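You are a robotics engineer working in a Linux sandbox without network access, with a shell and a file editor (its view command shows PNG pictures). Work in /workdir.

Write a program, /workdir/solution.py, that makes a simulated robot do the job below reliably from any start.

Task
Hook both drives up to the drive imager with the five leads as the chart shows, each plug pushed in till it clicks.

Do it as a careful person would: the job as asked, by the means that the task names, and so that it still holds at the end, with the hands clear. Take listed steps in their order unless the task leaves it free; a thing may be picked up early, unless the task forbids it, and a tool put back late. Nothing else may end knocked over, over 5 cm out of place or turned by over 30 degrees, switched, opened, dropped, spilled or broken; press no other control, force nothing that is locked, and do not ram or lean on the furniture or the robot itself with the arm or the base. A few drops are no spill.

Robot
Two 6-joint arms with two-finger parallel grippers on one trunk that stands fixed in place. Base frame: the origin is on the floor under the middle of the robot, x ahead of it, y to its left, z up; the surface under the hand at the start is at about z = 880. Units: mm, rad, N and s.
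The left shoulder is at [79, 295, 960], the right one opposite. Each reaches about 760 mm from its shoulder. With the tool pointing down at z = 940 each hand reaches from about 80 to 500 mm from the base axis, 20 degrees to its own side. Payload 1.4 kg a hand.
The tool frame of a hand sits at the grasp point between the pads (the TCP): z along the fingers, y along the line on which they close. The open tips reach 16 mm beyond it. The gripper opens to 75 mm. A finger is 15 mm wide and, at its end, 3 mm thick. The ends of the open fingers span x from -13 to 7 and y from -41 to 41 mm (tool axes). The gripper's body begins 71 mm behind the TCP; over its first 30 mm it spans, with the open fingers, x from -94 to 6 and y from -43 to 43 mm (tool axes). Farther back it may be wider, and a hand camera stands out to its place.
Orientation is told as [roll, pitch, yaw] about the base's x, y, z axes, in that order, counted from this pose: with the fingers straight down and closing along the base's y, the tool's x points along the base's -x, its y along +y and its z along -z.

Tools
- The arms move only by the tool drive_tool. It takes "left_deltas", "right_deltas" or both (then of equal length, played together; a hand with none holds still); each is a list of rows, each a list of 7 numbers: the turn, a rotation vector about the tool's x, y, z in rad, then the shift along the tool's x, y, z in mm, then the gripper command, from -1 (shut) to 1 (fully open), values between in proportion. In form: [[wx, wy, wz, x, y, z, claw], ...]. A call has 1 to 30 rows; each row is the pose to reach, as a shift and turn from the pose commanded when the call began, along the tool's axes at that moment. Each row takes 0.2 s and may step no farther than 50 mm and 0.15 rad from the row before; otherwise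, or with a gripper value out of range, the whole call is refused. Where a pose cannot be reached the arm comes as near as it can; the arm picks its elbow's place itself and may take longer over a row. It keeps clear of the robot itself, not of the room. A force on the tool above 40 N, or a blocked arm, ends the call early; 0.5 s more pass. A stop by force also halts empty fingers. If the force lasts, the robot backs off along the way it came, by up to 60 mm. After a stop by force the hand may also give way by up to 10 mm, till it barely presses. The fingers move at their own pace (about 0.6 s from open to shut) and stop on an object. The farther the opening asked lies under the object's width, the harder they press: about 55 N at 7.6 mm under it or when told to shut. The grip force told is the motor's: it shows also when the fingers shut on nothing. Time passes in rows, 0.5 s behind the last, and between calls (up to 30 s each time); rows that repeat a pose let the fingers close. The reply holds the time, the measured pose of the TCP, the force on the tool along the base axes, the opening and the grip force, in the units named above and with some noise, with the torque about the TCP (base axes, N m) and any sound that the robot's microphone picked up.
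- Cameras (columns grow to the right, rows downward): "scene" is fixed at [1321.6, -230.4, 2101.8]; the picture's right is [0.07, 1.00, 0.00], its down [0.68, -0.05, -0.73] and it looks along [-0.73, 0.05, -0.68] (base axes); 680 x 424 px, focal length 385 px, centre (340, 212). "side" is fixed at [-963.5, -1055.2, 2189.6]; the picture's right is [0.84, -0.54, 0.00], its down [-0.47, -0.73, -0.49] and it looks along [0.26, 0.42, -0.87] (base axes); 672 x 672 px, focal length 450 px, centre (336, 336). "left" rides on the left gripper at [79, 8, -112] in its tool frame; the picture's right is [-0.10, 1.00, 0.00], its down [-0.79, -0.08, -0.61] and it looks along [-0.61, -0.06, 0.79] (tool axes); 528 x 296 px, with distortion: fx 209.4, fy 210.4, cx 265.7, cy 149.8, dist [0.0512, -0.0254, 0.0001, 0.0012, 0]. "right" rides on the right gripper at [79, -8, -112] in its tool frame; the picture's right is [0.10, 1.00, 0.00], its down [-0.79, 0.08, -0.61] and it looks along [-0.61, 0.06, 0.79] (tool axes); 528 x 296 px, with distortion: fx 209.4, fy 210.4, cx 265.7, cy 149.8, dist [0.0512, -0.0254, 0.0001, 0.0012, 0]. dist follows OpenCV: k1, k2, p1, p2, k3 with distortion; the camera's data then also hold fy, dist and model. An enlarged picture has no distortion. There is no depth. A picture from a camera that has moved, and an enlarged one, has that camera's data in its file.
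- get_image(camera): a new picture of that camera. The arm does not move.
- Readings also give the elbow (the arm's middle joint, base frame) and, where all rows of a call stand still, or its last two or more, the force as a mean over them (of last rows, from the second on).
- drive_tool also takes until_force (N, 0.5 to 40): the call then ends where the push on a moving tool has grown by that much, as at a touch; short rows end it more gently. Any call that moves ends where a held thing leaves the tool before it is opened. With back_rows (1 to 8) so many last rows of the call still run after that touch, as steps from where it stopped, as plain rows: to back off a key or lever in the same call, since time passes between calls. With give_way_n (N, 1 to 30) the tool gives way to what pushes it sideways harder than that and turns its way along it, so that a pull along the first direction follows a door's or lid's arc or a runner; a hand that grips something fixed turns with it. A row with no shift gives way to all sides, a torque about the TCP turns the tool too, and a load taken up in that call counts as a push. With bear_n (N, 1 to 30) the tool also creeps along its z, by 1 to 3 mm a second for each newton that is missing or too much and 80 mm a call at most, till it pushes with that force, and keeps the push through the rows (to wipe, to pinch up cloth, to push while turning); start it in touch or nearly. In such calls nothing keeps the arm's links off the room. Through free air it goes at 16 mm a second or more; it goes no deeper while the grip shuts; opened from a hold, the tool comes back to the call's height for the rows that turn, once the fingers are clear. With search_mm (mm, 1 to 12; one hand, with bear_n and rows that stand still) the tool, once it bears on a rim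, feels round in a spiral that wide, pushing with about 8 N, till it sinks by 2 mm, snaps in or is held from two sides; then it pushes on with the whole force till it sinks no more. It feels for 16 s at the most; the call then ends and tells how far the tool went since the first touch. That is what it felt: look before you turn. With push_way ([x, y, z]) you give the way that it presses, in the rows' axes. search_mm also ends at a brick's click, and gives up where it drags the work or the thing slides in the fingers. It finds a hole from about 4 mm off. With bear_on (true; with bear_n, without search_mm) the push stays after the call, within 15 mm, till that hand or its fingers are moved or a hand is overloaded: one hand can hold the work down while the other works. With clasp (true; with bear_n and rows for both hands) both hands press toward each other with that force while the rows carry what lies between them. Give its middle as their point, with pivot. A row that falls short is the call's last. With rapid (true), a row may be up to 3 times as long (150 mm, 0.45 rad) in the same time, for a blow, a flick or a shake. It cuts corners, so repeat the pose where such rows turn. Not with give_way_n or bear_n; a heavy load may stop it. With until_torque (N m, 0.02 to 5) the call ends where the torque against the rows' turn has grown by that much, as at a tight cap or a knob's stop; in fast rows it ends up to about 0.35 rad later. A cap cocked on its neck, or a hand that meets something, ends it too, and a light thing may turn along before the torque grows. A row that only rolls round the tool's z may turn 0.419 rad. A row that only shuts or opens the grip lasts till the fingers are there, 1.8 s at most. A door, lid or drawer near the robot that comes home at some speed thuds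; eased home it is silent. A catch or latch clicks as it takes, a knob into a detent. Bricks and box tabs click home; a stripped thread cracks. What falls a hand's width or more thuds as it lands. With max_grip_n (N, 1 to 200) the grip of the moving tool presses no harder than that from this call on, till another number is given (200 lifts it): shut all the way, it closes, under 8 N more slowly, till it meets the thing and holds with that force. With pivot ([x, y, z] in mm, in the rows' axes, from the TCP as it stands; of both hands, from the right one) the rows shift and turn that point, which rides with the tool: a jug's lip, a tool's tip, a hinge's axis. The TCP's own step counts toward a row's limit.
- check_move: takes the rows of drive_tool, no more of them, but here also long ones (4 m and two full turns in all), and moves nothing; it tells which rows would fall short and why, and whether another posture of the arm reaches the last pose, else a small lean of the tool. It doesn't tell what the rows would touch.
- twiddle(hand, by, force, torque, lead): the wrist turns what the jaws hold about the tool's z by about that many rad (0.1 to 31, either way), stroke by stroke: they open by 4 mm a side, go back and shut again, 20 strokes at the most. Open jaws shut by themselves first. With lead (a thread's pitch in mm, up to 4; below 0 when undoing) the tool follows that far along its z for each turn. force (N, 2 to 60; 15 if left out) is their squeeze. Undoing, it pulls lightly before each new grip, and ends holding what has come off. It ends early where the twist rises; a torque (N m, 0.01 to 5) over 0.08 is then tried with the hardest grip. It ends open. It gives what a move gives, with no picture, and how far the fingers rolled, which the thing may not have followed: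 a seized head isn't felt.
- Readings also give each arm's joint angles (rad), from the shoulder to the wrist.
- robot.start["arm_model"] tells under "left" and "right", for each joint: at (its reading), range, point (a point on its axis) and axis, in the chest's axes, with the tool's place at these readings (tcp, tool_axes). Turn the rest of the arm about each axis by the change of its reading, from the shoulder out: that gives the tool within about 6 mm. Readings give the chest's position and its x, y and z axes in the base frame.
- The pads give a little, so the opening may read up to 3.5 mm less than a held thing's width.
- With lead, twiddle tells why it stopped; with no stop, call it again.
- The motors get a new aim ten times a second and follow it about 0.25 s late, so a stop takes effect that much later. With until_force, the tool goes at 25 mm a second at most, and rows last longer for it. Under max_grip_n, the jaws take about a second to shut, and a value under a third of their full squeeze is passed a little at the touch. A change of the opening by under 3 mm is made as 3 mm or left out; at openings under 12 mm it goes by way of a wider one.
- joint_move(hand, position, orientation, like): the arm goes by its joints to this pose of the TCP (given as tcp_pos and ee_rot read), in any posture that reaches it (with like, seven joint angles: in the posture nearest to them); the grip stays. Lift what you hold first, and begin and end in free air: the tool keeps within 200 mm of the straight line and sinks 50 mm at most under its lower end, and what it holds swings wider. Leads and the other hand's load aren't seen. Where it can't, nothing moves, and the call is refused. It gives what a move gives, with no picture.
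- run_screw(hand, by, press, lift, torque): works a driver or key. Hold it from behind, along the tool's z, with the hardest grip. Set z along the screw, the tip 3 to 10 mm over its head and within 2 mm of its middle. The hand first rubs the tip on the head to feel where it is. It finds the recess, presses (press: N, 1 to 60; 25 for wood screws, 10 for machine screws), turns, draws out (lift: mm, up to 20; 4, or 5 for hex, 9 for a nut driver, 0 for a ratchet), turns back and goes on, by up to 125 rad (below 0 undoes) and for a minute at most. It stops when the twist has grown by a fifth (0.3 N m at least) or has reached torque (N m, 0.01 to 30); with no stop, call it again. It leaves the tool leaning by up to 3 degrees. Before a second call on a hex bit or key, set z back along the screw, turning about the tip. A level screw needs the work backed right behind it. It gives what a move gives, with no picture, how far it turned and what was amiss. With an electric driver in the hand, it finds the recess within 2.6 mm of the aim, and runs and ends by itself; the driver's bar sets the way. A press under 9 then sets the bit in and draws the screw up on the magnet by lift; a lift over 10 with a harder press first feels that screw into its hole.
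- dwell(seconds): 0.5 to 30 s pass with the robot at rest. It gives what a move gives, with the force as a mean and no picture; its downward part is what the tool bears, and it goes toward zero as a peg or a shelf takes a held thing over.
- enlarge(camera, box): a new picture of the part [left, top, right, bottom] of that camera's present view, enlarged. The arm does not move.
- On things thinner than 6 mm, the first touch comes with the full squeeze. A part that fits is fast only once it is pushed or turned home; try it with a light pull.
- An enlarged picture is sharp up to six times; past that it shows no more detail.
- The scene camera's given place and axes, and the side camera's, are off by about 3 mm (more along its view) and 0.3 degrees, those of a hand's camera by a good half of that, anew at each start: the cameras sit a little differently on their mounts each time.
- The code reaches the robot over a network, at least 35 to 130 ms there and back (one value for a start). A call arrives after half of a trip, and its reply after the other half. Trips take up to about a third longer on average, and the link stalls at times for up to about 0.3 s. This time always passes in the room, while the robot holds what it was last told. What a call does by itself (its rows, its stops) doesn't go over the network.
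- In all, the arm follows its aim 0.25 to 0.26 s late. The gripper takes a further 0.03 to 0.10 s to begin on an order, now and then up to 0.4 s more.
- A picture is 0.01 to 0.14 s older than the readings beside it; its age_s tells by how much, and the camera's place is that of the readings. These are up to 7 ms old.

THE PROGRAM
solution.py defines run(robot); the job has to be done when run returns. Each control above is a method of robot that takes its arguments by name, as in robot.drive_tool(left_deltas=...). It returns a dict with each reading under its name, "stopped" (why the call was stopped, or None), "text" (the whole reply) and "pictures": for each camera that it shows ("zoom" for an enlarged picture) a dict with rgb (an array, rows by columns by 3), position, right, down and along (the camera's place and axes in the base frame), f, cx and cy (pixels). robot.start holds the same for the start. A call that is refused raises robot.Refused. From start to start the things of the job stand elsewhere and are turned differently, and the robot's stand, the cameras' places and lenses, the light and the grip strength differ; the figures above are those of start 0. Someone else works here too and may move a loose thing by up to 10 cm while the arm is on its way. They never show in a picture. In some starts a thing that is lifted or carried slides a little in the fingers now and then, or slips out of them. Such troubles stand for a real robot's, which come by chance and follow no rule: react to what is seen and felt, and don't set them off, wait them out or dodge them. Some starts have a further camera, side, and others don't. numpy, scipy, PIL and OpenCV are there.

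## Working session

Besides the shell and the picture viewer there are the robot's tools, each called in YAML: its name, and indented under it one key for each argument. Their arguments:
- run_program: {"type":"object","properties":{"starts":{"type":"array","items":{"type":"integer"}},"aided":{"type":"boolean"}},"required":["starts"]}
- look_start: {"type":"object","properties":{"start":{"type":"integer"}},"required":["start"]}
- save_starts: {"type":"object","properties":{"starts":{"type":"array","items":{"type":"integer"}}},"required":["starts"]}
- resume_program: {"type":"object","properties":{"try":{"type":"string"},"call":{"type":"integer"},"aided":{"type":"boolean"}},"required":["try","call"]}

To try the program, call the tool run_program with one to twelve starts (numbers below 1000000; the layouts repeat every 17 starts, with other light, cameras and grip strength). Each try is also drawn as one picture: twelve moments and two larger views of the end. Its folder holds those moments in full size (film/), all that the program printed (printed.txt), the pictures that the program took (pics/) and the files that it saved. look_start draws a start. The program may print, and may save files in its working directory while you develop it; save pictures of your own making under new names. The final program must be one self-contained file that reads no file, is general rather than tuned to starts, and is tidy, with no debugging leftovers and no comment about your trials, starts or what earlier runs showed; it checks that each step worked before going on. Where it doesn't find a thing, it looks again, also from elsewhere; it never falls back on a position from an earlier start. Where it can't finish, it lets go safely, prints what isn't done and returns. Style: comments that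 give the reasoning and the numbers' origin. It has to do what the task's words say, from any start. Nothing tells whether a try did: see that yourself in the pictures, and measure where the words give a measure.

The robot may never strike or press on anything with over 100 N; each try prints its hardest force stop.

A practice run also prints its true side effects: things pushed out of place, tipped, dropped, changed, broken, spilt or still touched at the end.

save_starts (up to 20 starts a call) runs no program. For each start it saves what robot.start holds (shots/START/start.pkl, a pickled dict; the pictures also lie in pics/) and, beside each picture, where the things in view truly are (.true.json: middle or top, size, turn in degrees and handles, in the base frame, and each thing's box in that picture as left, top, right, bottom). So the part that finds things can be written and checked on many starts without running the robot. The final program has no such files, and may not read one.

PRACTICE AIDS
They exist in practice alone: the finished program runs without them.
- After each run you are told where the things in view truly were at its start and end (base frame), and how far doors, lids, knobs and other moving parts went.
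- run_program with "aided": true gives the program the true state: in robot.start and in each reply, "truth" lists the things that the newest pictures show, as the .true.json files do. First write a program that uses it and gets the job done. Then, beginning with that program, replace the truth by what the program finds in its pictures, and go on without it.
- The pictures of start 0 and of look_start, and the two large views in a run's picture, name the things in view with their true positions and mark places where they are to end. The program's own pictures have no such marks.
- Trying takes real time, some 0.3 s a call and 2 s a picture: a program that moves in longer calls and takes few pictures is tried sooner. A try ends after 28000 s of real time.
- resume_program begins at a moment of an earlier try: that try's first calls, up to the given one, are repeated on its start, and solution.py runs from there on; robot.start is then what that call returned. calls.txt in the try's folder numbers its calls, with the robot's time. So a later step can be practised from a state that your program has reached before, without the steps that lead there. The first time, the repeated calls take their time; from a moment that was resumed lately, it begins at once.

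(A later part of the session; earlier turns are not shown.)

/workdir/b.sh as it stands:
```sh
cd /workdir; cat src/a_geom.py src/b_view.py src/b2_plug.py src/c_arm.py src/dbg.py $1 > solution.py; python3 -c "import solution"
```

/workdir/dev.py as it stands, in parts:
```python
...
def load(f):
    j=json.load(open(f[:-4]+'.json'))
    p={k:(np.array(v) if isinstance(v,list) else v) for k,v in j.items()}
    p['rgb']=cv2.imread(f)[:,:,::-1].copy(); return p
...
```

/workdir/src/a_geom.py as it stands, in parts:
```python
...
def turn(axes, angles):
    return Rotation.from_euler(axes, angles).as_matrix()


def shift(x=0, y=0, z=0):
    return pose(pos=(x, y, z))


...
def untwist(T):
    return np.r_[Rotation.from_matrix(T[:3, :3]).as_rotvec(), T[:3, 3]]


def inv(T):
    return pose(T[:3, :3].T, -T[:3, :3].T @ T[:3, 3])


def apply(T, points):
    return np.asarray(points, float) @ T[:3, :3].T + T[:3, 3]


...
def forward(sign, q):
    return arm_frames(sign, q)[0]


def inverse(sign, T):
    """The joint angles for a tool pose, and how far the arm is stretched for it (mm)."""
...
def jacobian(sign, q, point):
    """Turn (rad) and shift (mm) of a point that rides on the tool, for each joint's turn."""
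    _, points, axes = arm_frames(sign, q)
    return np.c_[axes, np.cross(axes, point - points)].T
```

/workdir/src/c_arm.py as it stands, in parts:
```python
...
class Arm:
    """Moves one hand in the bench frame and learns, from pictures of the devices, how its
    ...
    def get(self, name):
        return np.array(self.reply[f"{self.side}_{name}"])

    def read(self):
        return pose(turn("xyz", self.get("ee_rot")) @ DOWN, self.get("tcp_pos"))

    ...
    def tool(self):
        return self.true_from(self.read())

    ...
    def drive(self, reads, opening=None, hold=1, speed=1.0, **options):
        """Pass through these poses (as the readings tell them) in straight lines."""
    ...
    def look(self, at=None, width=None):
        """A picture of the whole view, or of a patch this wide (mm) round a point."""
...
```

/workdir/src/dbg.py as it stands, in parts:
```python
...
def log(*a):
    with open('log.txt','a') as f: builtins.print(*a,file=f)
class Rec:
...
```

View /workdir/v/a.png

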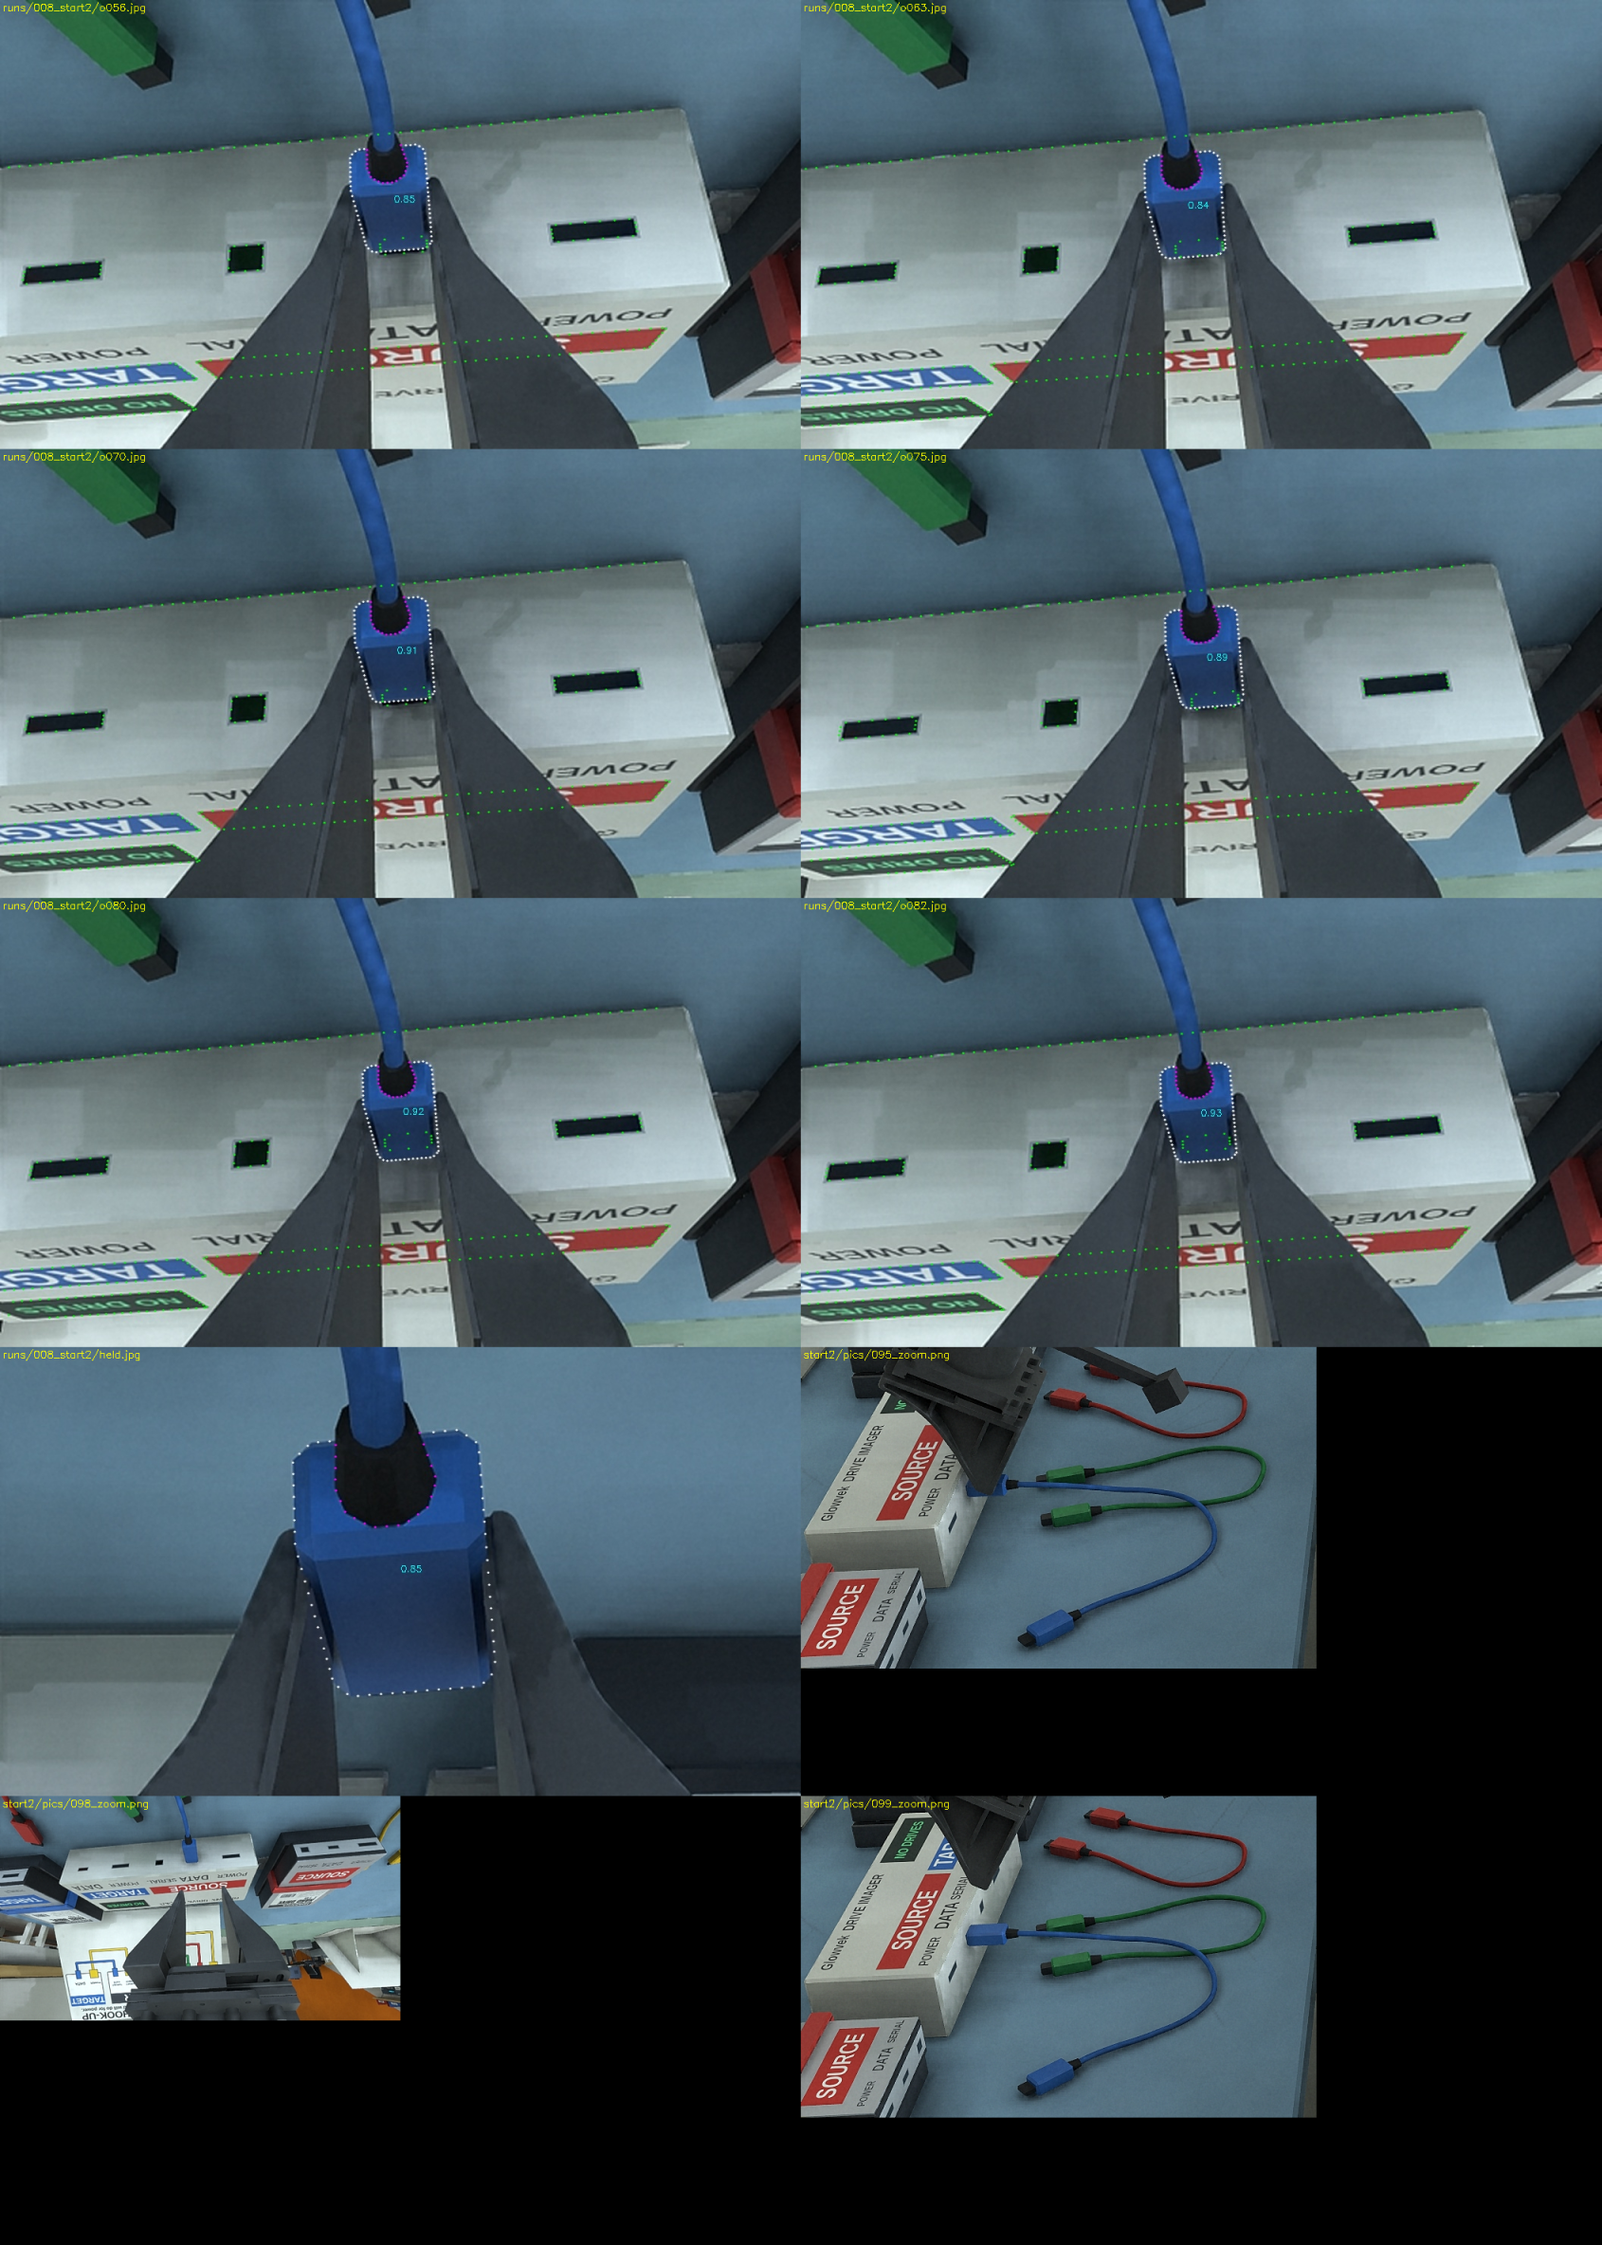

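```bash
cd /workdir; python3 - <<'EOF'
import json,numpy as np
np.set_printoptions(suppress=True,linewidth=200,precision=2)
R=[json.loads(l) for l in open('runs/008_start2/rec.jsonl')]
for r in R:
    if r['n'] in (77,78,79): print(r['n'],np.array(r['kw']['left_deltas']).round(3).tolist(),{k:v for k,v in r['r'].items() if not k.startswith(('right','chest'))},r['text'][:300])
D=np.load('runs/008_start2/steps.npy'); q=D[:,:6]; r=D[:,6:]
print(np.c_[(q-q[0])*1000,(q-r)*1000].round().astype(int))
EOF
```

```text
77 [[0.002, -0.036, -0.019, -12.153, -0.455, 1.114, -1.0], [0.005, -0.073, -0.038, -24.306, -0.911, 2.229, -1.0], [0.005, -0.073, -0.038, -24.306, -0.911, 2.229, -1.0]] {'stopped': None, 'clock': 63.8, 'left_tcp_pos': [504.2, -52.1, 802.2], 'left_ee_rot': [-0.082, -0.558, 0.07], 'left_wrist_force': [-10.7, 1.6, -1.6], 'left_ft_torque': [-0.02, 0.13, -0.02], 'left_width': 14.0, 'left_finger_force': 58.9, 'left_joint angles': [0.716, 1.014, 0.0, 1.068, 0.586, 1.892, 0.684], 'left_elbow': [244.0, 140.1, 1099.0], "left joints allow a turn about the tool's z of": [2.793, -1.396]} clock: 63.8
left_tcp_pos: [504.2, -52.1, 802.2]
left_ee_rot: [-0.082, -0.558, 0.07]
left_wrist_force: [-10.7, 1.6, -1.6]
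left_ft_torque: [-0.02, 0.13, -0.02]
left_width: 14.0
left_finger_force: 58.9
left_joint angles: [0.716, 1.014, 0.0, 1.068, 0.586, 1.892, 0.684]
left_elbow: [244.0, 140.1, 1099.0]
78 [[0.002, -0.036, -0.02, -12.484, -0.556, 1.544, -1.0], [0.004, -0.073, -0.039, -24.967, -1.112, 3.087, -1.0], [0.004, -0.073, -0.039, -24.967, -1.112, 3.087, -1.0]] {'stopped': None, 'clock': 65.0, 'left_tcp_pos': [508.5, -51.4, 802.5], 'left_ee_rot': [-0.082, -0.564, 0.079], 'left_wrist_force': [-13.0, 1.6, -4.5], 'left_ft_torque': [0.02, 0.34, -0.06], 'left_width': 14.0, 'left_finger_force': 59.1, 'left_joint angles': [0.712, 1.026, 0.0, 1.045, 0.595, 1.899, 0.688], 'left_elbow': [246.0, 139.1, 1097.0], "left joints allow a turn about the tool's z of": [2.793, -1.396]} clock: 65.0
left_tcp_pos: [508.5, -51.4, 802.5]
left_ee_rot: [-0.082, -0.564, 0.079]
left_wrist_force: [-13.0, 1.6, -4.5]
left_ft_torque: [0.02, 0.34, -0.06]
left_width: 14.0
left_finger_force: 59.1
left_joint angles: [0.712, 1.026, 0.0, 1.045, 0.595, 1.899, 0.688]
left_elbow: [246.0, 139.1, 1097.0]
79 [[0.002, -0.036, -0.02, -12.974, -0.571, 2.336, -1.0], [0.003, -0.072, -0.04, -25.948, -1.141, 4.671, -1.0], [0.003, -0.072, -0.04, -25.948, -1.141, 4.671, -1.0]] {'stopped': 'stopped in row 3 (left hand): the arm was blocked; the commanded pose is now the measured one', 'clock': 66.7, 'left_tcp_pos': [507.3, -55.3, 800.4], 'left_ee_rot': [-0.085, -0.546, 0.072], 'left_wrist_force': [0.6, -0.9, -0.3], 'left_ft_torque': [-0.03, 0.02, 0.01], 'left_width': 14.0, 'left_finger_force': 59.0, 'left_joint angles': [0.714, 1.045, 0.0, 1.011, 0.62, 1.881, 0.688], 'left_elbow': [248.0, 137.1, 1091.9], "left joints allow a turn about the tool's z of": [2.793, -1.396], 'heard': 'snap', 'stops so far': 1, 'stopped in row 3 (left hand)': 'the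 arm was blocked; the commanded pose is now the measured one'} clock: 66.7
left_tcp_pos: [507.3, -55.3, 800.4]
left_ee_rot: [-0.085, -0.546, 0.072]
left_wrist_force: [0.6, -0.9, -0.3]
left_ft_torque: [-0.03, 0.02, 0.01]
left_width: 14.0
left_finger_force: 59.0
left_joint angles: [0.714, 1.045, 0.0, 1.011, 0.62, 1.881, 0.688]
left_elbow: [248.0, 137.1, 1091.9]
r
[[  0   0   0   0   0   0   2  11  -4   2  -1  -3]
 [  2   5   0  -7   0  -3   2   9  -4  -3   0  -2]
 [  2  10   3  -9  -2  -3   0   6  -3  -2  -5  -3]
 [  2  14   7 -14  -4  -7   0   9  -6   5  -5  -7]
 [  4  18  11 -20  -6  -8   2   9  -2  -4  -6  -3]
 [  5  24  17 -17  -9  -9   6  10  -4  -2  -1  -3]
 [  7  26  19 -10 -10 -11   1   8  -2   3  -3  -2]
 [  7  31  24  -8 -15 -12   2   6  -2  -1  -4   1]
 [  7  31  26  -1 -16 -12   6   6  -8   6  -1   0]
 [  8  33  27   3 -17 -14   1   3   4  -6  -3  -3]
 [  9  21  44  14 -31 -20   2  -8   1   1  -2  -1]
 [ 10  18  50  21 -34 -24   4  -5  -2  10   1   4]
 [ 11  14  54  25 -37 -26   3  -7   0   1   0   2]
 [ 13  14  59  32 -42 -26   4  -6  10 -10  -1   0]
 [ 14   8  64  33 -47 -30   2 -10  14  -7   0  -1]
 [ 13  13  63  29 -49 -34   1  -5   6  -5  -2  -4]
 [ 13  18  59  29 -53 -34   1   0   3  -3   1  -3]
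 [ 11  21  54  28 -57 -34  -1   2   0  -4  -3  -4]
 [ 10  23  48  24 -58 -35  -2   1   0   0  -5  -2]
 [  9  25  47  21 -61 -37  -3   2   0  -4  -8  -4]
 [ 11  40  36  44 -67 -44   1   1   5  -1  -2  -3]
 [ 12  45  35  48 -71 -44   4   5  -4   9   2   3]
 [ 14  47  30  48 -73 -44   1   4  -1   3  -4   0]
 [ 15  49  26  55 -74 -48   4   0   8  -4  -1   0]
 [ 15  51  23  59 -79 -51   2   3   2   2   0  -1]
 [ 14  48  25  51 -77 -50   5   0   6 -10   1  -1]
 [ 12  43  29  44 -73 -47   0  -4   4  -2   1  -3]
 [ 10  42  30  38 -69 -46   2  -6   4  -5   3   3]
 [  9  36  33  34 -68 -44   1 -10   8 -10   4  -1]
 [  8  36  39  29 -68 -41  -2  -8   7  -8   2   1]
 [  9  48  43  43 -59 -53  -1   2   7 -10   1  -6]
 [ 10  51  47  44 -57 -53   0   2   1  -4   5   0]
 [ 11  51  50  51 -55 -57   1   3   1  -2   4  -1]
 [ 13  57  50  52 -54 -60  -1   3   4  -3   2  -5]
 [ 14  60  51  57 -53 -63  -1   4   1   2   4  -2]
 [ 14  56  53  64 -50 -59   1   0  -3   7   5   2]
 [ 13  50  57  68 -46 -57  -1  -5   1   2   0  -2]
 [ 12  45  58  74 -44 -55   0 -12   5   4   1   0]
 [ 10  40  61  78 -40 -55  -2  -5  -2   4   3  -5]
 [  9  36  66  80 -36 -54  -1  -7   5  -4   4   1]]
```

```bash
cd /workdir; sed -n '74,84p' runs/008_start2/calls.txt | cut -c1-150; cat > x2.py <<'EOF'
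import copy
KP=np.array([80,80,80,10,10,10.])*1000
def joints(A): return inverse(A.sign,A.read())[0]
def run(robot):
    robot=Rec(robot)
    robot.start=dict(robot.start); robot.start['pictures']=robot.get_image(camera='left')['pictures']
    L=Arm(robot,'left',np.array([520,-85,740.]))
    T0=L.read(); q0=joints(L); tip=apply(T0,(-9,0,20)); ax=turn('ZY',[0.07,-0.05])[:,0]
    J=jacobian(1,q0,tip)
    def cmd(F): return forward(1,q0+J[3:].T@ax*F/KP)
    def rep(tag):
        d=untwist(inv(L.read())@L.told)
        log(tag,'err',round(np.linalg.norm(d[3:])),'mm',round(np.linalg.norm(d[:3]),2),'rad  dq',((inverse(1,L.told)[0]-joints(L))*1000).round(),'moved',(L.read()-T0)[:3,3].round(1),'F',L.get('wrist_force'),L.reply['stopped'],L.reply.get('heard'))
    for name,steps,hold in (('slow',np.arange(4,34,2.),0),('hold',[6,10,12,13,14,15,16,17,18,20],3),('fast',[10,20,28],0)):
        F0=0
        for F in steps:
            ok=L.drive([cmd(f) for f in np.linspace(F0,F,1+int((F-F0)/3+0.99))[1:]],hold=hold); F0=F; rep(f'{name} {F}')
            if not ok: break
        L.drive([cmd(f) for f in np.linspace(F0*ok,0,5)],hold=1); rep('back')
    for k in range(6):
        r=robot.dwell(seconds=0.5); log(r['left_tcp_pos'],r['left_joint angles'])
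    L.drive([cmd(4),cmd(8),cmd(12)]); rep('12')
    L.drive([L.told],hold=15,bear_n=25,push_way=[float(x) for x in L.told[:3,:3].T@ax]); rep('bear'); log(L.reply['text'][-300:])
    L.look()
EOF
sh b.sh x2.py
```

```text
74 61.3 s drive_tool
75 61.4 s enlarge
76 62.6 s drive_tool
77 63.8 s drive_tool
78 65.0 s drive_tool
79 66.7 s drive_tool
80 66.7 s enlarge
81 67.8 s drive_tool
82 67.8 s enlarge
83 68.0 s enlarge
84 69.3 s drive_tool
```

resume_program:
  try: "008_start2"
  call: 79

```text
start 2: the program ran to its end; ended at 99 s after 25 calls; force stops 0; side effects: wrig blue data b is still touched; picture: runs/009_start2/film.png
truly, at the start (base frame, mm): red data lead middle [400.0, -205.0, 743.0]; red data plug middle [495.0, -220.0, 745.0], turned -116.0 degrees; red data plug middle [471.0, -271.0, 745.0], turned -116.0 degrees; yellow power lead middle [520.0, 244.0, 743.0]; yellow power plug middle [601.0, 297.0, 745.0], turned -74.0 degrees; yellow power plug middle [616.0, 243.0, 745.0], turned -74.0 degrees; green serial lead middle [378.0, -95.0, 743.0]; green serial plug middle [460.0, -44.0, 745.0], turned -75.0 degrees; green serial plug middle [474.0, -99.0, 745.0], turned -75.0 degrees; yellow power lead middle [559.0, -458.0, 743.0]; yellow power plug middle [654.0, -437.0, 745.0], turned -94.0 degrees; yellow power plug middle [650.0, -493.0, 745.0], turned -94.0 degrees; blue data lead middle [358.0, 52.0, 743.0]; blue data plug middle [445.0, 94.0, 745.0], turned -81.0 degrees; blue data plug middle [454.0, 39.0, 745.0], turned -81.0 degrees; plug-in power module middle [370.0, 473.0, 763.0], turned -90.0 degrees
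truly, at the end (base frame, mm): red data lead middle [400.0, -205.0, 743.0]; red data plug middle [495.0, -220.0, 745.0], turned -116.0 degrees; red data plug middle [471.0, -271.0, 745.0], turned -116.0 degrees; yellow power lead middle [520.0, 244.0, 743.0]; yellow power plug middle [601.0, 297.0, 745.0], turned -74.0 degrees; yellow power plug middle [616.0, 243.0, 745.0], turned -74.0 degrees; green serial lead middle [378.0, -95.0, 743.0]; green serial plug middle [460.0, -44.0, 745.0], turned -75.0 degrees; green serial plug middle [474.0, -99.0, 745.0], turned -75.0 degrees; yellow power lead middle [559.0, -458.0, 743.0]; yellow power plug middle [654.0, -437.0, 745.0], turned -94.0 degrees; yellow power plug middle [650.0, -493.0, 745.0], turned -94.0 degrees; blue data lead middle [402.0, -9.0, 752.0]; blue data plug middle [448.0, 92.0, 745.0], turned -48.0 degrees; blue data plug middle [516.0, -41.0, 776.0], turned -93.0 degrees; hook-up chart middle [830.0, -212.0, 873.0], turned -92.0 degrees
```

```bash
cd /workdir; cut -c1-220 $(ls -d runs/* | tail -1)/log.txt
```

```text
slow 4.0 err 26 mm 0.09 rad  dq [-14.  -3. -21. -46.  37.   5.] moved [5.6 1.7 1.6] F [-4.2  0.  -0.2] None None
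slow 6.0 err 40 mm 0.14 rad  dq [-23.  -5. -27. -82.  56.   4.] moved [6.5 2.5 2.5] F [-2.6 -4.1 -0.8] None None
slow 8.0 err 56 mm 0.19 rad  dq [ -32.   -8.  -38. -113.   79.    2.] moved [6.8 3.4 2. ] F [-13.2   2.8  -1.4] None None
slow 10.0 err 70 mm 0.24 rad  dq [ -40.  -10.  -43. -149.  100.   -0.] moved [7.6 4.2 2.9] F [-12.2   2.3  -1.8] None None
slow 12.0 err 0 mm 0.0 rad  dq [0. 0. 0. 0. 0. 0.] moved [2.4 0.3 0.2] F [ 1.5 -2.7 -0.2] stopped in row 1 (left hand): the arm was blocked (hand on something outside); the commanded pose is now the measured one None
back err 2 mm 0.01 rad  dq [  3.   6. -15.  21.   2.   1.] moved [2.1 0.2 0.3] F [-0.7 -0.4 -0.8] None None
hold 6 err 42 mm 0.14 rad  dq [-22.   3. -48. -66.  66.   5.] moved [5.1 2.6 1.3] F [-4.9 -1.4 -0.3] None None
hold 10 err 71 mm 0.24 rad  dq [ -39.   -7.  -51. -141.  105.    1.] moved [7.5 3.9 2.5] F [-11.5   1.   -1.3] None None
hold 12 err 86 mm 0.29 rad  dq [ -49.  -11.  -57. -174.  122.    1.] moved [8.5 4.7 2.6] F [-10.9  -0.7  -1.2] None None
hold 13 err 93 mm 0.32 rad  dq [ -53.  -20.  -43. -208.  132.    2.] moved [8.8 5.  2.8] F [-13.5   0.8  -1.7] None None
hold 14 err 0 mm 0.0 rad  dq [0. 0. 0. 0. 0. 0.] moved [2.2 0.2 0. ] F [ 2.7 -2.7 -1.1] stopped in row 4 (left hand): the arm was blocked (hand on something outside); the commanded pose is now the measured one None
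back err 2 mm 0.01 rad  dq [ 1.  1. -4. 11. -3. -1.] moved [1.9 0.  0. ] F [-0.1 -0.8 -0.4] None None
fast 10 err 70 mm 0.24 rad  dq [ -41.  -15.  -33. -155.   95.    1.] moved [8.1 4.  2.7] F [-14.3   0.8   0.1] None None
fast 20 err 0 mm 0.0 rad  dq [0. 0. 0. 0. 0. 0.] moved [3.6 1.  0.9] F [-1.1 -0.7  0.2] stopped in row 4 (left hand): the arm was blocked (hand on something outside); the commanded pose is now the measured one None
back err 3 mm 0.02 rad  dq [ -3.   2.  -8.  17. -20.  -2.] moved [2.7 0.1 0.5] F [-1.6 -0.1 -0.2] None None
[509.9, -55.2, 800.8] [0.716, 1.044, 0.0, 1.019, 0.6, 1.901, 0.688]
[509.9, -55.2, 800.8] [0.716, 1.044, 0.0, 1.019, 0.6, 1.901, 0.688]
[509.9, -55.2, 800.8] [0.716, 1.044, 0.0, 1.019, 0.6, 1.901, 0.688]
[509.9, -55.2, 800.8] [0.716, 1.044, 0.0, 1.019, 0.6, 1.901, 0.688]
[509.9, -55.2, 800.8] [0.716, 1.044, 0.0, 1.019, 0.6, 1.901, 0.688]
[509.9, -55.2, 800.8] [0.716, 1.044, 0.0, 1.019, 0.6, 1.902, 0.688]
12 err 0 mm 0.0 rad  dq [0. 0. 0. 0. 0. 0.] moved [2.8 0.3 0.2] F [ 1.  -2.3  0.9] stopped in row 4 (left hand): the arm was blocked (hand on something outside); the commanded pose is now the measured one None
bear err 48 mm 0.07 rad  dq [  28. -278.  692. -404.   76.   57.] moved [ 31.8 -16.5  35.1] F [-9.5 -0.9  8.3] None None
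rce: 0.0
right_joint angles: [-0.182, -0.461, 0.0, 2.131, 1.171, 1.527, -0.169]
right_elbow: [-36.0, -282.2, 1196.0]
left joints allow a turn about the tool's z of: [0.0, -1.396]
chest position: [-0.4, 0.1, 960.0]
chest axes: [[1.0, 0.0, 0.0003], [0.0, 1.0, 0.0], [-0.0003, 0.0, 1.0]]
stops so far: 5
```

```bash
cd /workdir; python3 - <<'EOF'
s=open('x2.py').read()
a=s.index("    for name,steps,hold")
s=s[:a]+'''    for name,Fs,opt in (('updown16',[4,8,12,16,16,16,16,16,16,12,8,4,0],{}),('updown24',[4,8,12,16,20,24,24,24,24,24,24,20,16,12,8,4,0],{}),
                        ('ramp',list(np.arange(1,25,1.))+[20,16,12,8,4,0],{})):
        c0=L.reply['clock']
        ok=L.drive([cmd(f) for f in Fs],hold=0,speed=1.2,**opt); rep(name); log(L.reply['clock']-c0)
        L.drive([cmd(0)],hold=1); rep('back'); L.look(apply(L.tool(),(0,0,10)),150)
'''
open('x2.py','w').write(s)
EOF
sh b.sh x2.py
```

```text
(no output)
```

resume_program:
  try: "008_start2"
  call: 79

```text
start 2: the program ran to its end; ended at 84 s after 10 calls; force stops 0; side effects: wrig blue data b is still touched; picture: runs/010_start2/film.png
truly, at the start (base frame, mm): red data lead middle [400.0, -205.0, 743.0]; red data plug middle [495.0, -220.0, 745.0], turned -116.0 degrees; red data plug middle [471.0, -271.0, 745.0], turned -116.0 degrees; yellow power lead middle [520.0, 244.0, 743.0]; yellow power plug middle [601.0, 297.0, 745.0], turned -74.0 degrees; yellow power plug middle [616.0, 243.0, 745.0], turned -74.0 degrees; green serial lead middle [378.0, -95.0, 743.0]; green serial plug middle [460.0, -44.0, 745.0], turned -75.0 degrees; green serial plug middle [474.0, -99.0, 745.0], turned -75.0 degrees; yellow power lead middle [559.0, -458.0, 743.0]; yellow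 power plug middle [654.0, -437.0, 745.0], turned -94.0 degrees; yellow power plug middle [650.0, -493.0, 745.0], turned -94.0 degrees; blue data lead middle [358.0, 52.0, 743.0]; blue data plug middle [445.0, 94.0, 745.0], turned -81.0 degrees; blue data plug middle [454.0, 39.0, 745.0], turned -81.0 degrees; plug-in power module middle [370.0, 473.0, 763.0], turned -90.0 degrees
truly, at the end (base frame, mm): red data lead middle [400.0, -205.0, 743.0]; red data plug middle [495.0, -220.0, 745.0], turned -116.0 degrees; red data plug middle [471.0, -271.0, 745.0], turned -116.0 degrees; yellow power lead middle [520.0, 244.0, 743.0]; yellow power plug middle [601.0, 297.0, 745.0], turned -74.0 degrees; yellow power plug middle [616.0, 243.0, 745.0], turned -74.0 degrees; green serial lead middle [378.0, -95.0, 743.0]; green serial plug middle [460.0, -44.0, 745.0], turned -75.0 degrees; green serial plug middle [474.0, -99.0, 745.0], turned -75.0 degrees; yellow power lead middle [559.0, -458.0, 743.0]; yellow power plug middle [654.0, -437.0, 745.0], turned -94.0 degrees; yellow power plug middle [650.0, -493.0, 745.0], turned -94.0 degrees; blue data lead middle [402.0, -10.0, 752.0]; blue data plug middle [448.0, 92.0, 745.0], turned -48.0 degrees; blue data plug middle [516.0, -42.0, 776.0], turned -90.0 degrees; hook-up chart middle [830.0, -212.0, 873.0], turned -92.0 degrees
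```

```bash
cd /workdir; cut -c1-220 $(ls -d runs/* | tail -1)/log.txt
```

```text
updown16 err 5 mm 0.02 rad  dq [  0.  -8.  20.  -4. -16.   2.] moved [4.5 0.  2.2] F [ 2.6 -1.8  0.4] None None
3.200000000000003
back err 5 mm 0.02 rad  dq [  1.  -8.  21.  -5. -16.   2.] moved [4.6 0.  2.3] F [ 1.5 -2.5  1. ] None None
updown24 err 5 mm 0.03 rad  dq [  0.  11. -22.  34. -17.   1.] moved [4.2 0.3 2.2] F [-2.7  1.1  0.8] None None
4.099999999999994
back err 5 mm 0.03 rad  dq [  1.  11. -21.  33. -15.   1.] moved [4.3 0.3 2.5] F [ 0.1 -0.2 -0.1] None None
ramp err 5 mm 0.03 rad  dq [ -1.   6.  -8.  20. -20.  -1.] moved [ 4.1 -0.1  3.1] F [ 4.2 -3.3  0. ] None None
6.699999999999989
back err 5 mm 0.03 rad  dq [ -1.   6.  -9.  21. -20.  -1.] moved [ 4.  -0.1  2.8] F [ 0.1  0.5 -1.2] None None
```

```bash
cd /workdir; python3 - <<'EOF'
import json,numpy as np
np.set_printoptions(suppress=True,linewidth=200,precision=3)
R=[json.loads(l) for l in open('runs/008_start2/rec.jsonl')]
c=0
for r in R:
    if 55<=r['n']<=71 and r['call']=='drive_tool': print(r['n'],np.array(r['kw']['left_deltas'])[-1][:6],len(r['kw']['left_deltas']),r['r']['clock'],r['r']['left_tcp_pos'],r['r']['left_ee_rot'],r['r']['left_joint angles'],r['r']['left_wrist_force'])
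EOF
```

```text
55 [ -0.001  -0.001   0.    -12.07   -0.368   7.361] 3 47.8 [494.2, -56.2, 801.6] [-0.085, -0.557, 0.072] [0.735, 0.993, 0.0, 1.11, 0.572, 1.897, 0.703] [-0.8, 1.2, 0.0]
57 [0.005 0.014 0.002 1.088 0.676 1.775] 1 48.7 [492.9, -56.3, 798.3] [-0.082, -0.539, 0.061] [0.731, 1.005, 0.0, 1.094, 0.588, 1.883, 0.698] [-3.0, 3.1, -1.1]
58 [ 0.002 -0.005 -0.006 -1.742  0.522 -0.365] 1 49.5 [493.5, -54.1, 796.0] [-0.085, -0.536, 0.072] [0.728, 1.005, 0.0, 1.105, 0.579, 1.88, 0.703] [1.2, -0.1, -0.6]
59 [ 0.005 -0.007  0.004 -2.288 -1.848 -2.518] 1 50.2 [493.4, -54.9, 797.5] [-0.089, -0.539, 0.072] [0.728, 1.0, 0.0, 1.108, 0.576, 1.881, 0.702] [1.1, -2.0, -0.3]
60 [ 0.001 -0.004  0.003 -1.663 -0.938 -1.216] 1 51.0 [493.2, -55.5, 798.3] [-0.082, -0.546, 0.068] [0.733, 1.0, 0.0, 1.107, 0.576, 1.89, 0.702] [0.6, -0.4, 0.2]
61 [ 0.006  0.002 -0.001 -1.462 -0.267 -0.458] 1 51.8 [494.9, -55.9, 800.4] [-0.087, -0.548, 0.064] [0.73, 1.0, 0.0, 1.098, 0.579, 1.885, 0.695] [-3.3, 2.6, 0.8]
62 [-0.002  0.004 -0.004  1.07   0.316  0.414] 1 52.6 [495.3, -57.7, 803.2] [-0.094, -0.546, 0.066] [0.73, 0.998, 0.0, 1.091, 0.585, 1.88, 0.696] [4.3, -2.5, -0.7]
64 [-0.01   0.002 -0.009  1.081  1.596  2.71 ] 1 53.5 [496.1, -56.1, 801.7] [-0.096, -0.544, 0.077] [0.726, 1.002, 0.0, 1.093, 0.585, 1.88, 0.703] [-0.5, 0.5, 0.3]
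65 [-0.006  0.001  0.001  1.079 -0.105  1.115] 1 54.2 [495.0, -57.9, 800.3] [-0.09, -0.545, 0.077] [0.731, 1.009, 0.0, 1.08, 0.592, 1.887, 0.709] [-4.2, 5.0, -0.4]
66 [-0.     0.002  0.001 -0.698  1.541  0.41 ] 1 55.0 [497.2, -55.6, 800.2] [-0.089, -0.545, 0.082] [0.726, 1.011, 0.0, 1.079, 0.593, 1.887, 0.709] [2.5, -2.9, -0.4]
67 [ 0.004  0.002  0.005  1.279 -0.678 -0.714] 1 55.8 [492.7, -52.4, 792.6] [-0.077, -0.534, 0.072] [0.728, 1.009, 0.0, 1.108, 0.578, 1.887, 0.705] [2.6, -2.1, -0.3]
68 [ 0.01  -0.01  -0.003 -8.003 -4.576 -3.785] 1 56.5 [497.5, -56.6, 801.1] [-0.087, -0.539, 0.077] [0.726, 1.018, 0.0, 1.061, 0.607, 1.883, 0.705] [-2.9, 2.1, -0.7]
69 [ 0.003 -0.004  0.001  0.196  0.321  0.868] 1 57.3 [498.2, -56.1, 801.2] [-0.091, -0.546, 0.072] [0.726, 1.011, 0.0, 1.075, 0.592, 1.883, 0.696] [4.2, -3.8, -0.9]
71 [ 0.004 -0.022 -0.006 -7.849 -0.299  1.2  ] 2 58.4 [499.1, -55.8, 801.1] [-0.093, -0.55, 0.067] [0.724, 1.007, 0.0, 1.084, 0.579, 1.881, 0.689] [0.5, -1.1, 0.3]
```

```bash
cd /workdir; cat > x2.py <<'EOF'
def joints(A): return inverse(A.sign,A.read())[0]
def run(robot):
    robot=Rec(robot)
    robot.start=dict(robot.start); robot.start['pictures']=robot.get_image(camera='left')['pictures']
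    L=Arm(robot,'left',np.array([520,-85,740.]))
    L.drive([shift(-15,0,0)@L.told]); T0=L.told.copy()
    def go(tag,d,rows,hold):
        a=L.told; b=shift(*d)@a
        L.drive([shift(*np.array(d)*(k+1)/rows)@a for k in range(rows)],hold=hold)
        log(tag,'cmd',(L.told-T0)[:3,3].round(1),'read-cmd',(L.read()-L.told)[:3,3].round(1),'dq',((inverse(1,L.told)[0]-joints(L))*1000).round().astype(int),'F',L.get('wrist_force'))
    for k in range(3): go('zero',(0,0,0),1,0)
    for k in range(6): go('z.5 h0',(0,0,.5),1,0)
    for k in range(2): go('zero',(0,0,0),1,0)
    for k in range(8): go('z.5 h3',(0,0,.5),1,3)
    for k in range(8): go('z-1 h3',(0,0,-1),1,3)
    for k in range(6): go('y.5 h3',(0,.5,0),1,3)
    for k in range(4): go('z5 slow',(0,0,5),10,2)
    for k in range(4): go('z-5 slow',(0,0,-5),10,2)
    for k in range(6): go('x slow',(-10*(-1)**k,0,0),10,2)
EOF
sh b.sh x2.py
```

```text
(no output)
```

resume_program:
  try: "008_start2"
  call: 55

```text
start 2: the program ran to its end; ended at 129 s after 49 calls; force stops 0; side effects: none; picture: runs/011_start2/film.png
truly, at the start (base frame, mm): red data lead middle [400.0, -205.0, 743.0]; red data plug middle [495.0, -220.0, 745.0], turned -116.0 degrees; red data plug middle [471.0, -271.0, 745.0], turned -116.0 degrees; yellow power lead middle [520.0, 244.0, 743.0]; yellow power plug middle [601.0, 297.0, 745.0], turned -74.0 degrees; yellow power plug middle [616.0, 243.0, 745.0], turned -74.0 degrees; green serial lead middle [378.0, -95.0, 743.0]; green serial plug middle [460.0, -44.0, 745.0], turned -75.0 degrees; green serial plug middle [474.0, -99.0, 745.0], turned -75.0 degrees; yellow power lead middle [559.0, -458.0, 743.0]; yellow power plug middle [654.0, -437.0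, 745.0], turned -94.0 degrees; yellow power plug middle [650.0, -493.0, 745.0], turned -94.0 degrees; blue data lead middle [358.0, 52.0, 743.0]; blue data plug middle [445.0, 94.0, 745.0], turned -81.0 degrees; blue data plug middle [454.0, 39.0, 745.0], turned -81.0 degrees; plug-in power module middle [370.0, 473.0, 763.0], turned -90.0 degrees
truly, at the end (base frame, mm): red data lead middle [400.0, -205.0, 743.0]; red data plug middle [495.0, -220.0, 745.0], turned -116.0 degrees; red data plug middle [471.0, -271.0, 745.0], turned -116.0 degrees; yellow power lead middle [520.0, 244.0, 743.0]; yellow power plug middle [601.0, 297.0, 745.0], turned -74.0 degrees; yellow power plug middle [616.0, 243.0, 745.0], turned -74.0 degrees; green serial lead middle [378.0, -95.0, 743.0]; green serial plug middle [460.0, -44.0, 745.0], turned -75.0 degrees; green serial plug middle [474.0, -99.0, 745.0], turned -75.0 degrees; yellow power lead middle [559.0, -458.0, 743.0]; yellow power plug middle [654.0, -437.0, 745.0], turned -94.0 degrees; yellow power plug middle [650.0, -493.0, 745.0], turned -94.0 degrees; blue data lead middle [392.0, -5.0, 746.0]; blue data plug middle [448.0, 92.0, 745.0], turned -52.0 degrees; blue data plug middle [503.0, -40.0, 748.0], turned -91.0 degrees; hook-up chart middle [830.0, -212.0, 873.0], turned -92.0 degrees
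```

```bash
cd /workdir; cut -c1-220 $(ls -d runs/* | tail -1)/log.txt
```

```text
zero cmd [0. 0. 0.] read-cmd [-1.1  2.6 -5.9] dq [ 3 -8 -6  2  1 -3] F [ 1.1 -0.6  0.1]
zero cmd [0. 0. 0.] read-cmd [-1.1  2.5 -5.9] dq [ 3 -8 -5  2  1 -3] F [ 0.7 -0.7 -0.9]
zero cmd [0. 0. 0.] read-cmd [-1.2  2.5 -5.9] dq [ 2 -8 -6  2  1 -3] F [ 1.4 -0.7  0.2]
z.5 h0 cmd [0.  0.  0.5] read-cmd [-1.2  2.5 -6.4] dq [ 2 -9 -7  4  1 -3] F [ 1.6 -1.6 -0.4]
z.5 h0 cmd [0. 0. 1.] read-cmd [-1.1  2.6 -6.9] dq [ 3 -9 -7  5  1 -3] F [ 0.5  0.2 -1.3]
z.5 h0 cmd [-0.   0.   1.5] read-cmd [-0.4  3.2 -7.2] dq [  4 -10  -7   6   2  -2] F [-3.2  2.9 -0.1]
z.5 h0 cmd [-0.  0.  2.] read-cmd [-1.   2.7 -7.6] dq [  3 -10 -10   9   2  -2] F [ 0.9 -0.1 -0.2]
z.5 h0 cmd [0.  0.  2.5] read-cmd [-1.   2.6 -7.9] dq [  3 -10 -10   9   2  -2] F [ 0.4 -0.1  0.4]
z.5 h0 cmd [ 0. -0.  3.] read-cmd [-1.5  1.8 -7.1] dq [  1  -7 -13  12   2  -2] F [ 3.  -3.  -0.8]
zero cmd [ 0. -0.  3.] read-cmd [-1.5  2.  -7.4] dq [  2  -7 -15  14   2  -2] F [ 1.3 -1.2  0.3]
zero cmd [ 0. -0.  3.] read-cmd [-1.5  2.  -7.4] dq [  2  -7 -15  14   2  -2] F [ 0.7 -1.3 -1.5]
z.5 h3 cmd [ 0.  -0.   3.5] read-cmd [-1.5  2.9 -6.8] dq [  2  -5 -16  12   1  -1] F [0.1 0.2 0.3]
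z.5 h3 cmd [ 0. -0.  4.] read-cmd [-1.5  2.7 -7.1] dq [  3  -5 -18  15   2  -2] F [ 0.2 -0.2 -0.6]
z.5 h3 cmd [ 0.  -0.   4.5] read-cmd [-1.4  2.8 -7.4] dq [  3  -5 -18  15   2  -3] F [ 0.2  0.3 -0.9]
z.5 h3 cmd [ 0. -0.  5.] read-cmd [-1.4  2.7 -7.8] dq [  3  -6 -18  16   2  -3] F [ 1.2  0.1 -0.6]
z.5 h3 cmd [ 0.  -0.   5.5] read-cmd [-1.8  3.  -7.4] dq [  2  -4 -22  17   2  -3] F [ 0.8  1.5 -0.4]
z.5 h3 cmd [ 0. -0.  6.] read-cmd [-1.8  3.  -7.8] dq [  2  -4 -22  18   2  -3] F [ 0.1  0.7 -0.7]
z.5 h3 cmd [ 0.  -0.   6.5] read-cmd [-1.8  2.9 -7.2] dq [  2  -3 -21  16   2  -3] F [0.1 0.6 0.4]
z.5 h3 cmd [ 0. -0.  7.] read-cmd [-0.4  2.1 -3.5] dq [ 3 -5 -3  0  2 -2] F [0.4 0.8 0.3]
z-1 h3 cmd [ 0. -0.  6.] read-cmd [ 0.3  1.4 -1.6] dq [ 3 -4  3 -5  3 -3] F [-1.5  1.4 -0.2]
z-1 h3 cmd [ 0. -0.  5.] read-cmd [ 0.5  1.4 -0.7] dq [ 4 -3  5 -8  3 -3] F [ 0.4  0.  -0.6]
z-1 h3 cmd [ 0. -0.  4.] read-cmd [ 0.3  1.2 -0.4] dq [ 3 -2  3 -6  1 -3] F [-1.2  0.9  0.2]
z-1 h3 cmd [ 0. -0.  3.] read-cmd [0.3 1.1 0.6] dq [ 2  0  5 -9  1 -3] F [-1.2  1.   0.3]
z-1 h3 cmd [ 0. -0.  2.] read-cmd [-0.2  0.8  0.2] dq [  2  -2   7 -11   2  -3] F [-1.5  1.9  1. ]
z-1 h3 cmd [ 0. -0.  1.] read-cmd [1.  0.5 1.5] dq [ 3  0  6 -7  2 -3] F [-0.2  0.   0.2]
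z-1 h3 cmd [ 0. -0.  0.] read-cmd [1.1 1.2 1.2] dq [ 4  2  2 -4  3 -2] F [-0.3 -1.  -0.1]
z-1 h3 cmd [ 0. -0. -1.] read-cmd [-0.1  2.  -0.4] dq [ 3  3 -6 -1  2 -2] F [-0.1  1.5 -0.1]
y.5 h3 cmd [ 0.   0.5 -1. ] read-cmd [-0.1  1.5 -0.5] dq [ 3  1 -3 -2  2 -3] F [-0.5 -0.2  0.4]
y.5 h3 cmd [ 0.  1. -1.] read-cmd [-0.1  1.  -0.5] dq [ 2  0  0 -4  2 -3] F [-0.4  1.4 -0.1]
y.5 h3 cmd [ 0.   1.5 -1. ] read-cmd [ 0.4  0.8 -0.4] dq [ 2 -2  4 -6  2 -3] F [-0.3  0.1 -0.6]
y.5 h3 cmd [ 0.  2. -1.] read-cmd [-0.3  0.7 -1.5] dq [ 1 -5  5 -7  1 -5] F [ 0.1 -1.2  1. ]
y.5 h3 cmd [ 0.   2.5 -1. ] read-cmd [-0.1  0.5 -1.6] dq [ 1 -6  7 -8  1 -5] F [-0.3 -1.9  0.2]
y.5 h3 cmd [ 0.  3. -1.] read-cmd [-0.1  0.  -1.7] dq [ 0 -8 10 -9  1 -6] F [ 0.8 -0.2  0. ]
z5 slow cmd [0. 3. 4.] read-cmd [-1.3  1.8 -6.2] dq [  1 -10  -4   2   1  -5] F [ 0.1 -1.2 -0.9]
z5 slow cmd [0. 3. 9.] read-cmd [-1.3  1.7 -7.8] dq [  1 -14  -3   3  -1  -4] F [ 0.7 -0.6  0.1]
z5 slow cmd [ 0.  3. 14.] read-cmd [-1.2  1.2 -7. ] dq [  1 -15   4  -3   1  -4] F [-0.8  0.3 -0.5]
z5 slow cmd [ 0.  3. 19.] read-cmd [-1.1  2.  -6.7] dq [  2 -10  -5   3   1  -3] F [-0.1 -0.7  0.4]
z-5 slow cmd [ 0.  3. 14.] read-cmd [-0.7  1.5 -2. ] dq [ 1 -4  3 -8  0 -3] F [-0.6  0.6 -0.9]
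z-5 slow cmd [0. 3. 9.] read-cmd [-2.   1.6 -1.9] dq [  0   2 -10   1   0  -4] F [-1.1  1.6 -0.2]
z-5 slow cmd [0. 3. 4.] read-cmd [-0.5  0.9  1.3] dq [ 1  3  1 -8  1 -4] F [ 0.2 -0.1  0.2]
z-5 slow cmd [ 0.  3. -1.] read-cmd [0.  0.9 0.4] dq [ 1  1  0 -4  0 -3] F [-0.6  1.9  0.3]
x slow cmd [-10.   3.  -1.] read-cmd [-0.9  1.9 -6.4] dq [  3 -15   8  -8   4  -2] F [ 1.1 -1.  -0.8]
x slow cmd [ 0.  3. -1.] read-cmd [-1.3 -0.4 -0.1] dq [-2  2 -4  0  0 -7] F [-1.1  2.  -0.1]
x slow cmd [-10.   3.  -1.] read-cmd [-0.4  2.5 -6.5] dq [  5 -15   5  -6   6   0] F [ 1.8 -1.   0.5]
x slow cmd [ 0.  3. -1.] read-cmd [-1.4  0.6  0.1] dq [-1  5 -8  1  0 -5] F [0.  0.1 0.8]
x slow cmd [-10.   3.  -1.] read-cmd [-1.6  2.9 -6.6] dq [  4 -10  -3  -2   5  -1] F [ 1.6 -1.4 -0.4]
x slow cmd [ 0.  3. -1.] read-cmd [-1.4 -0.9 -1. ] dq [-3  1 -6  4 -2 -8] F [-0.9  0.8 -0.6]
```

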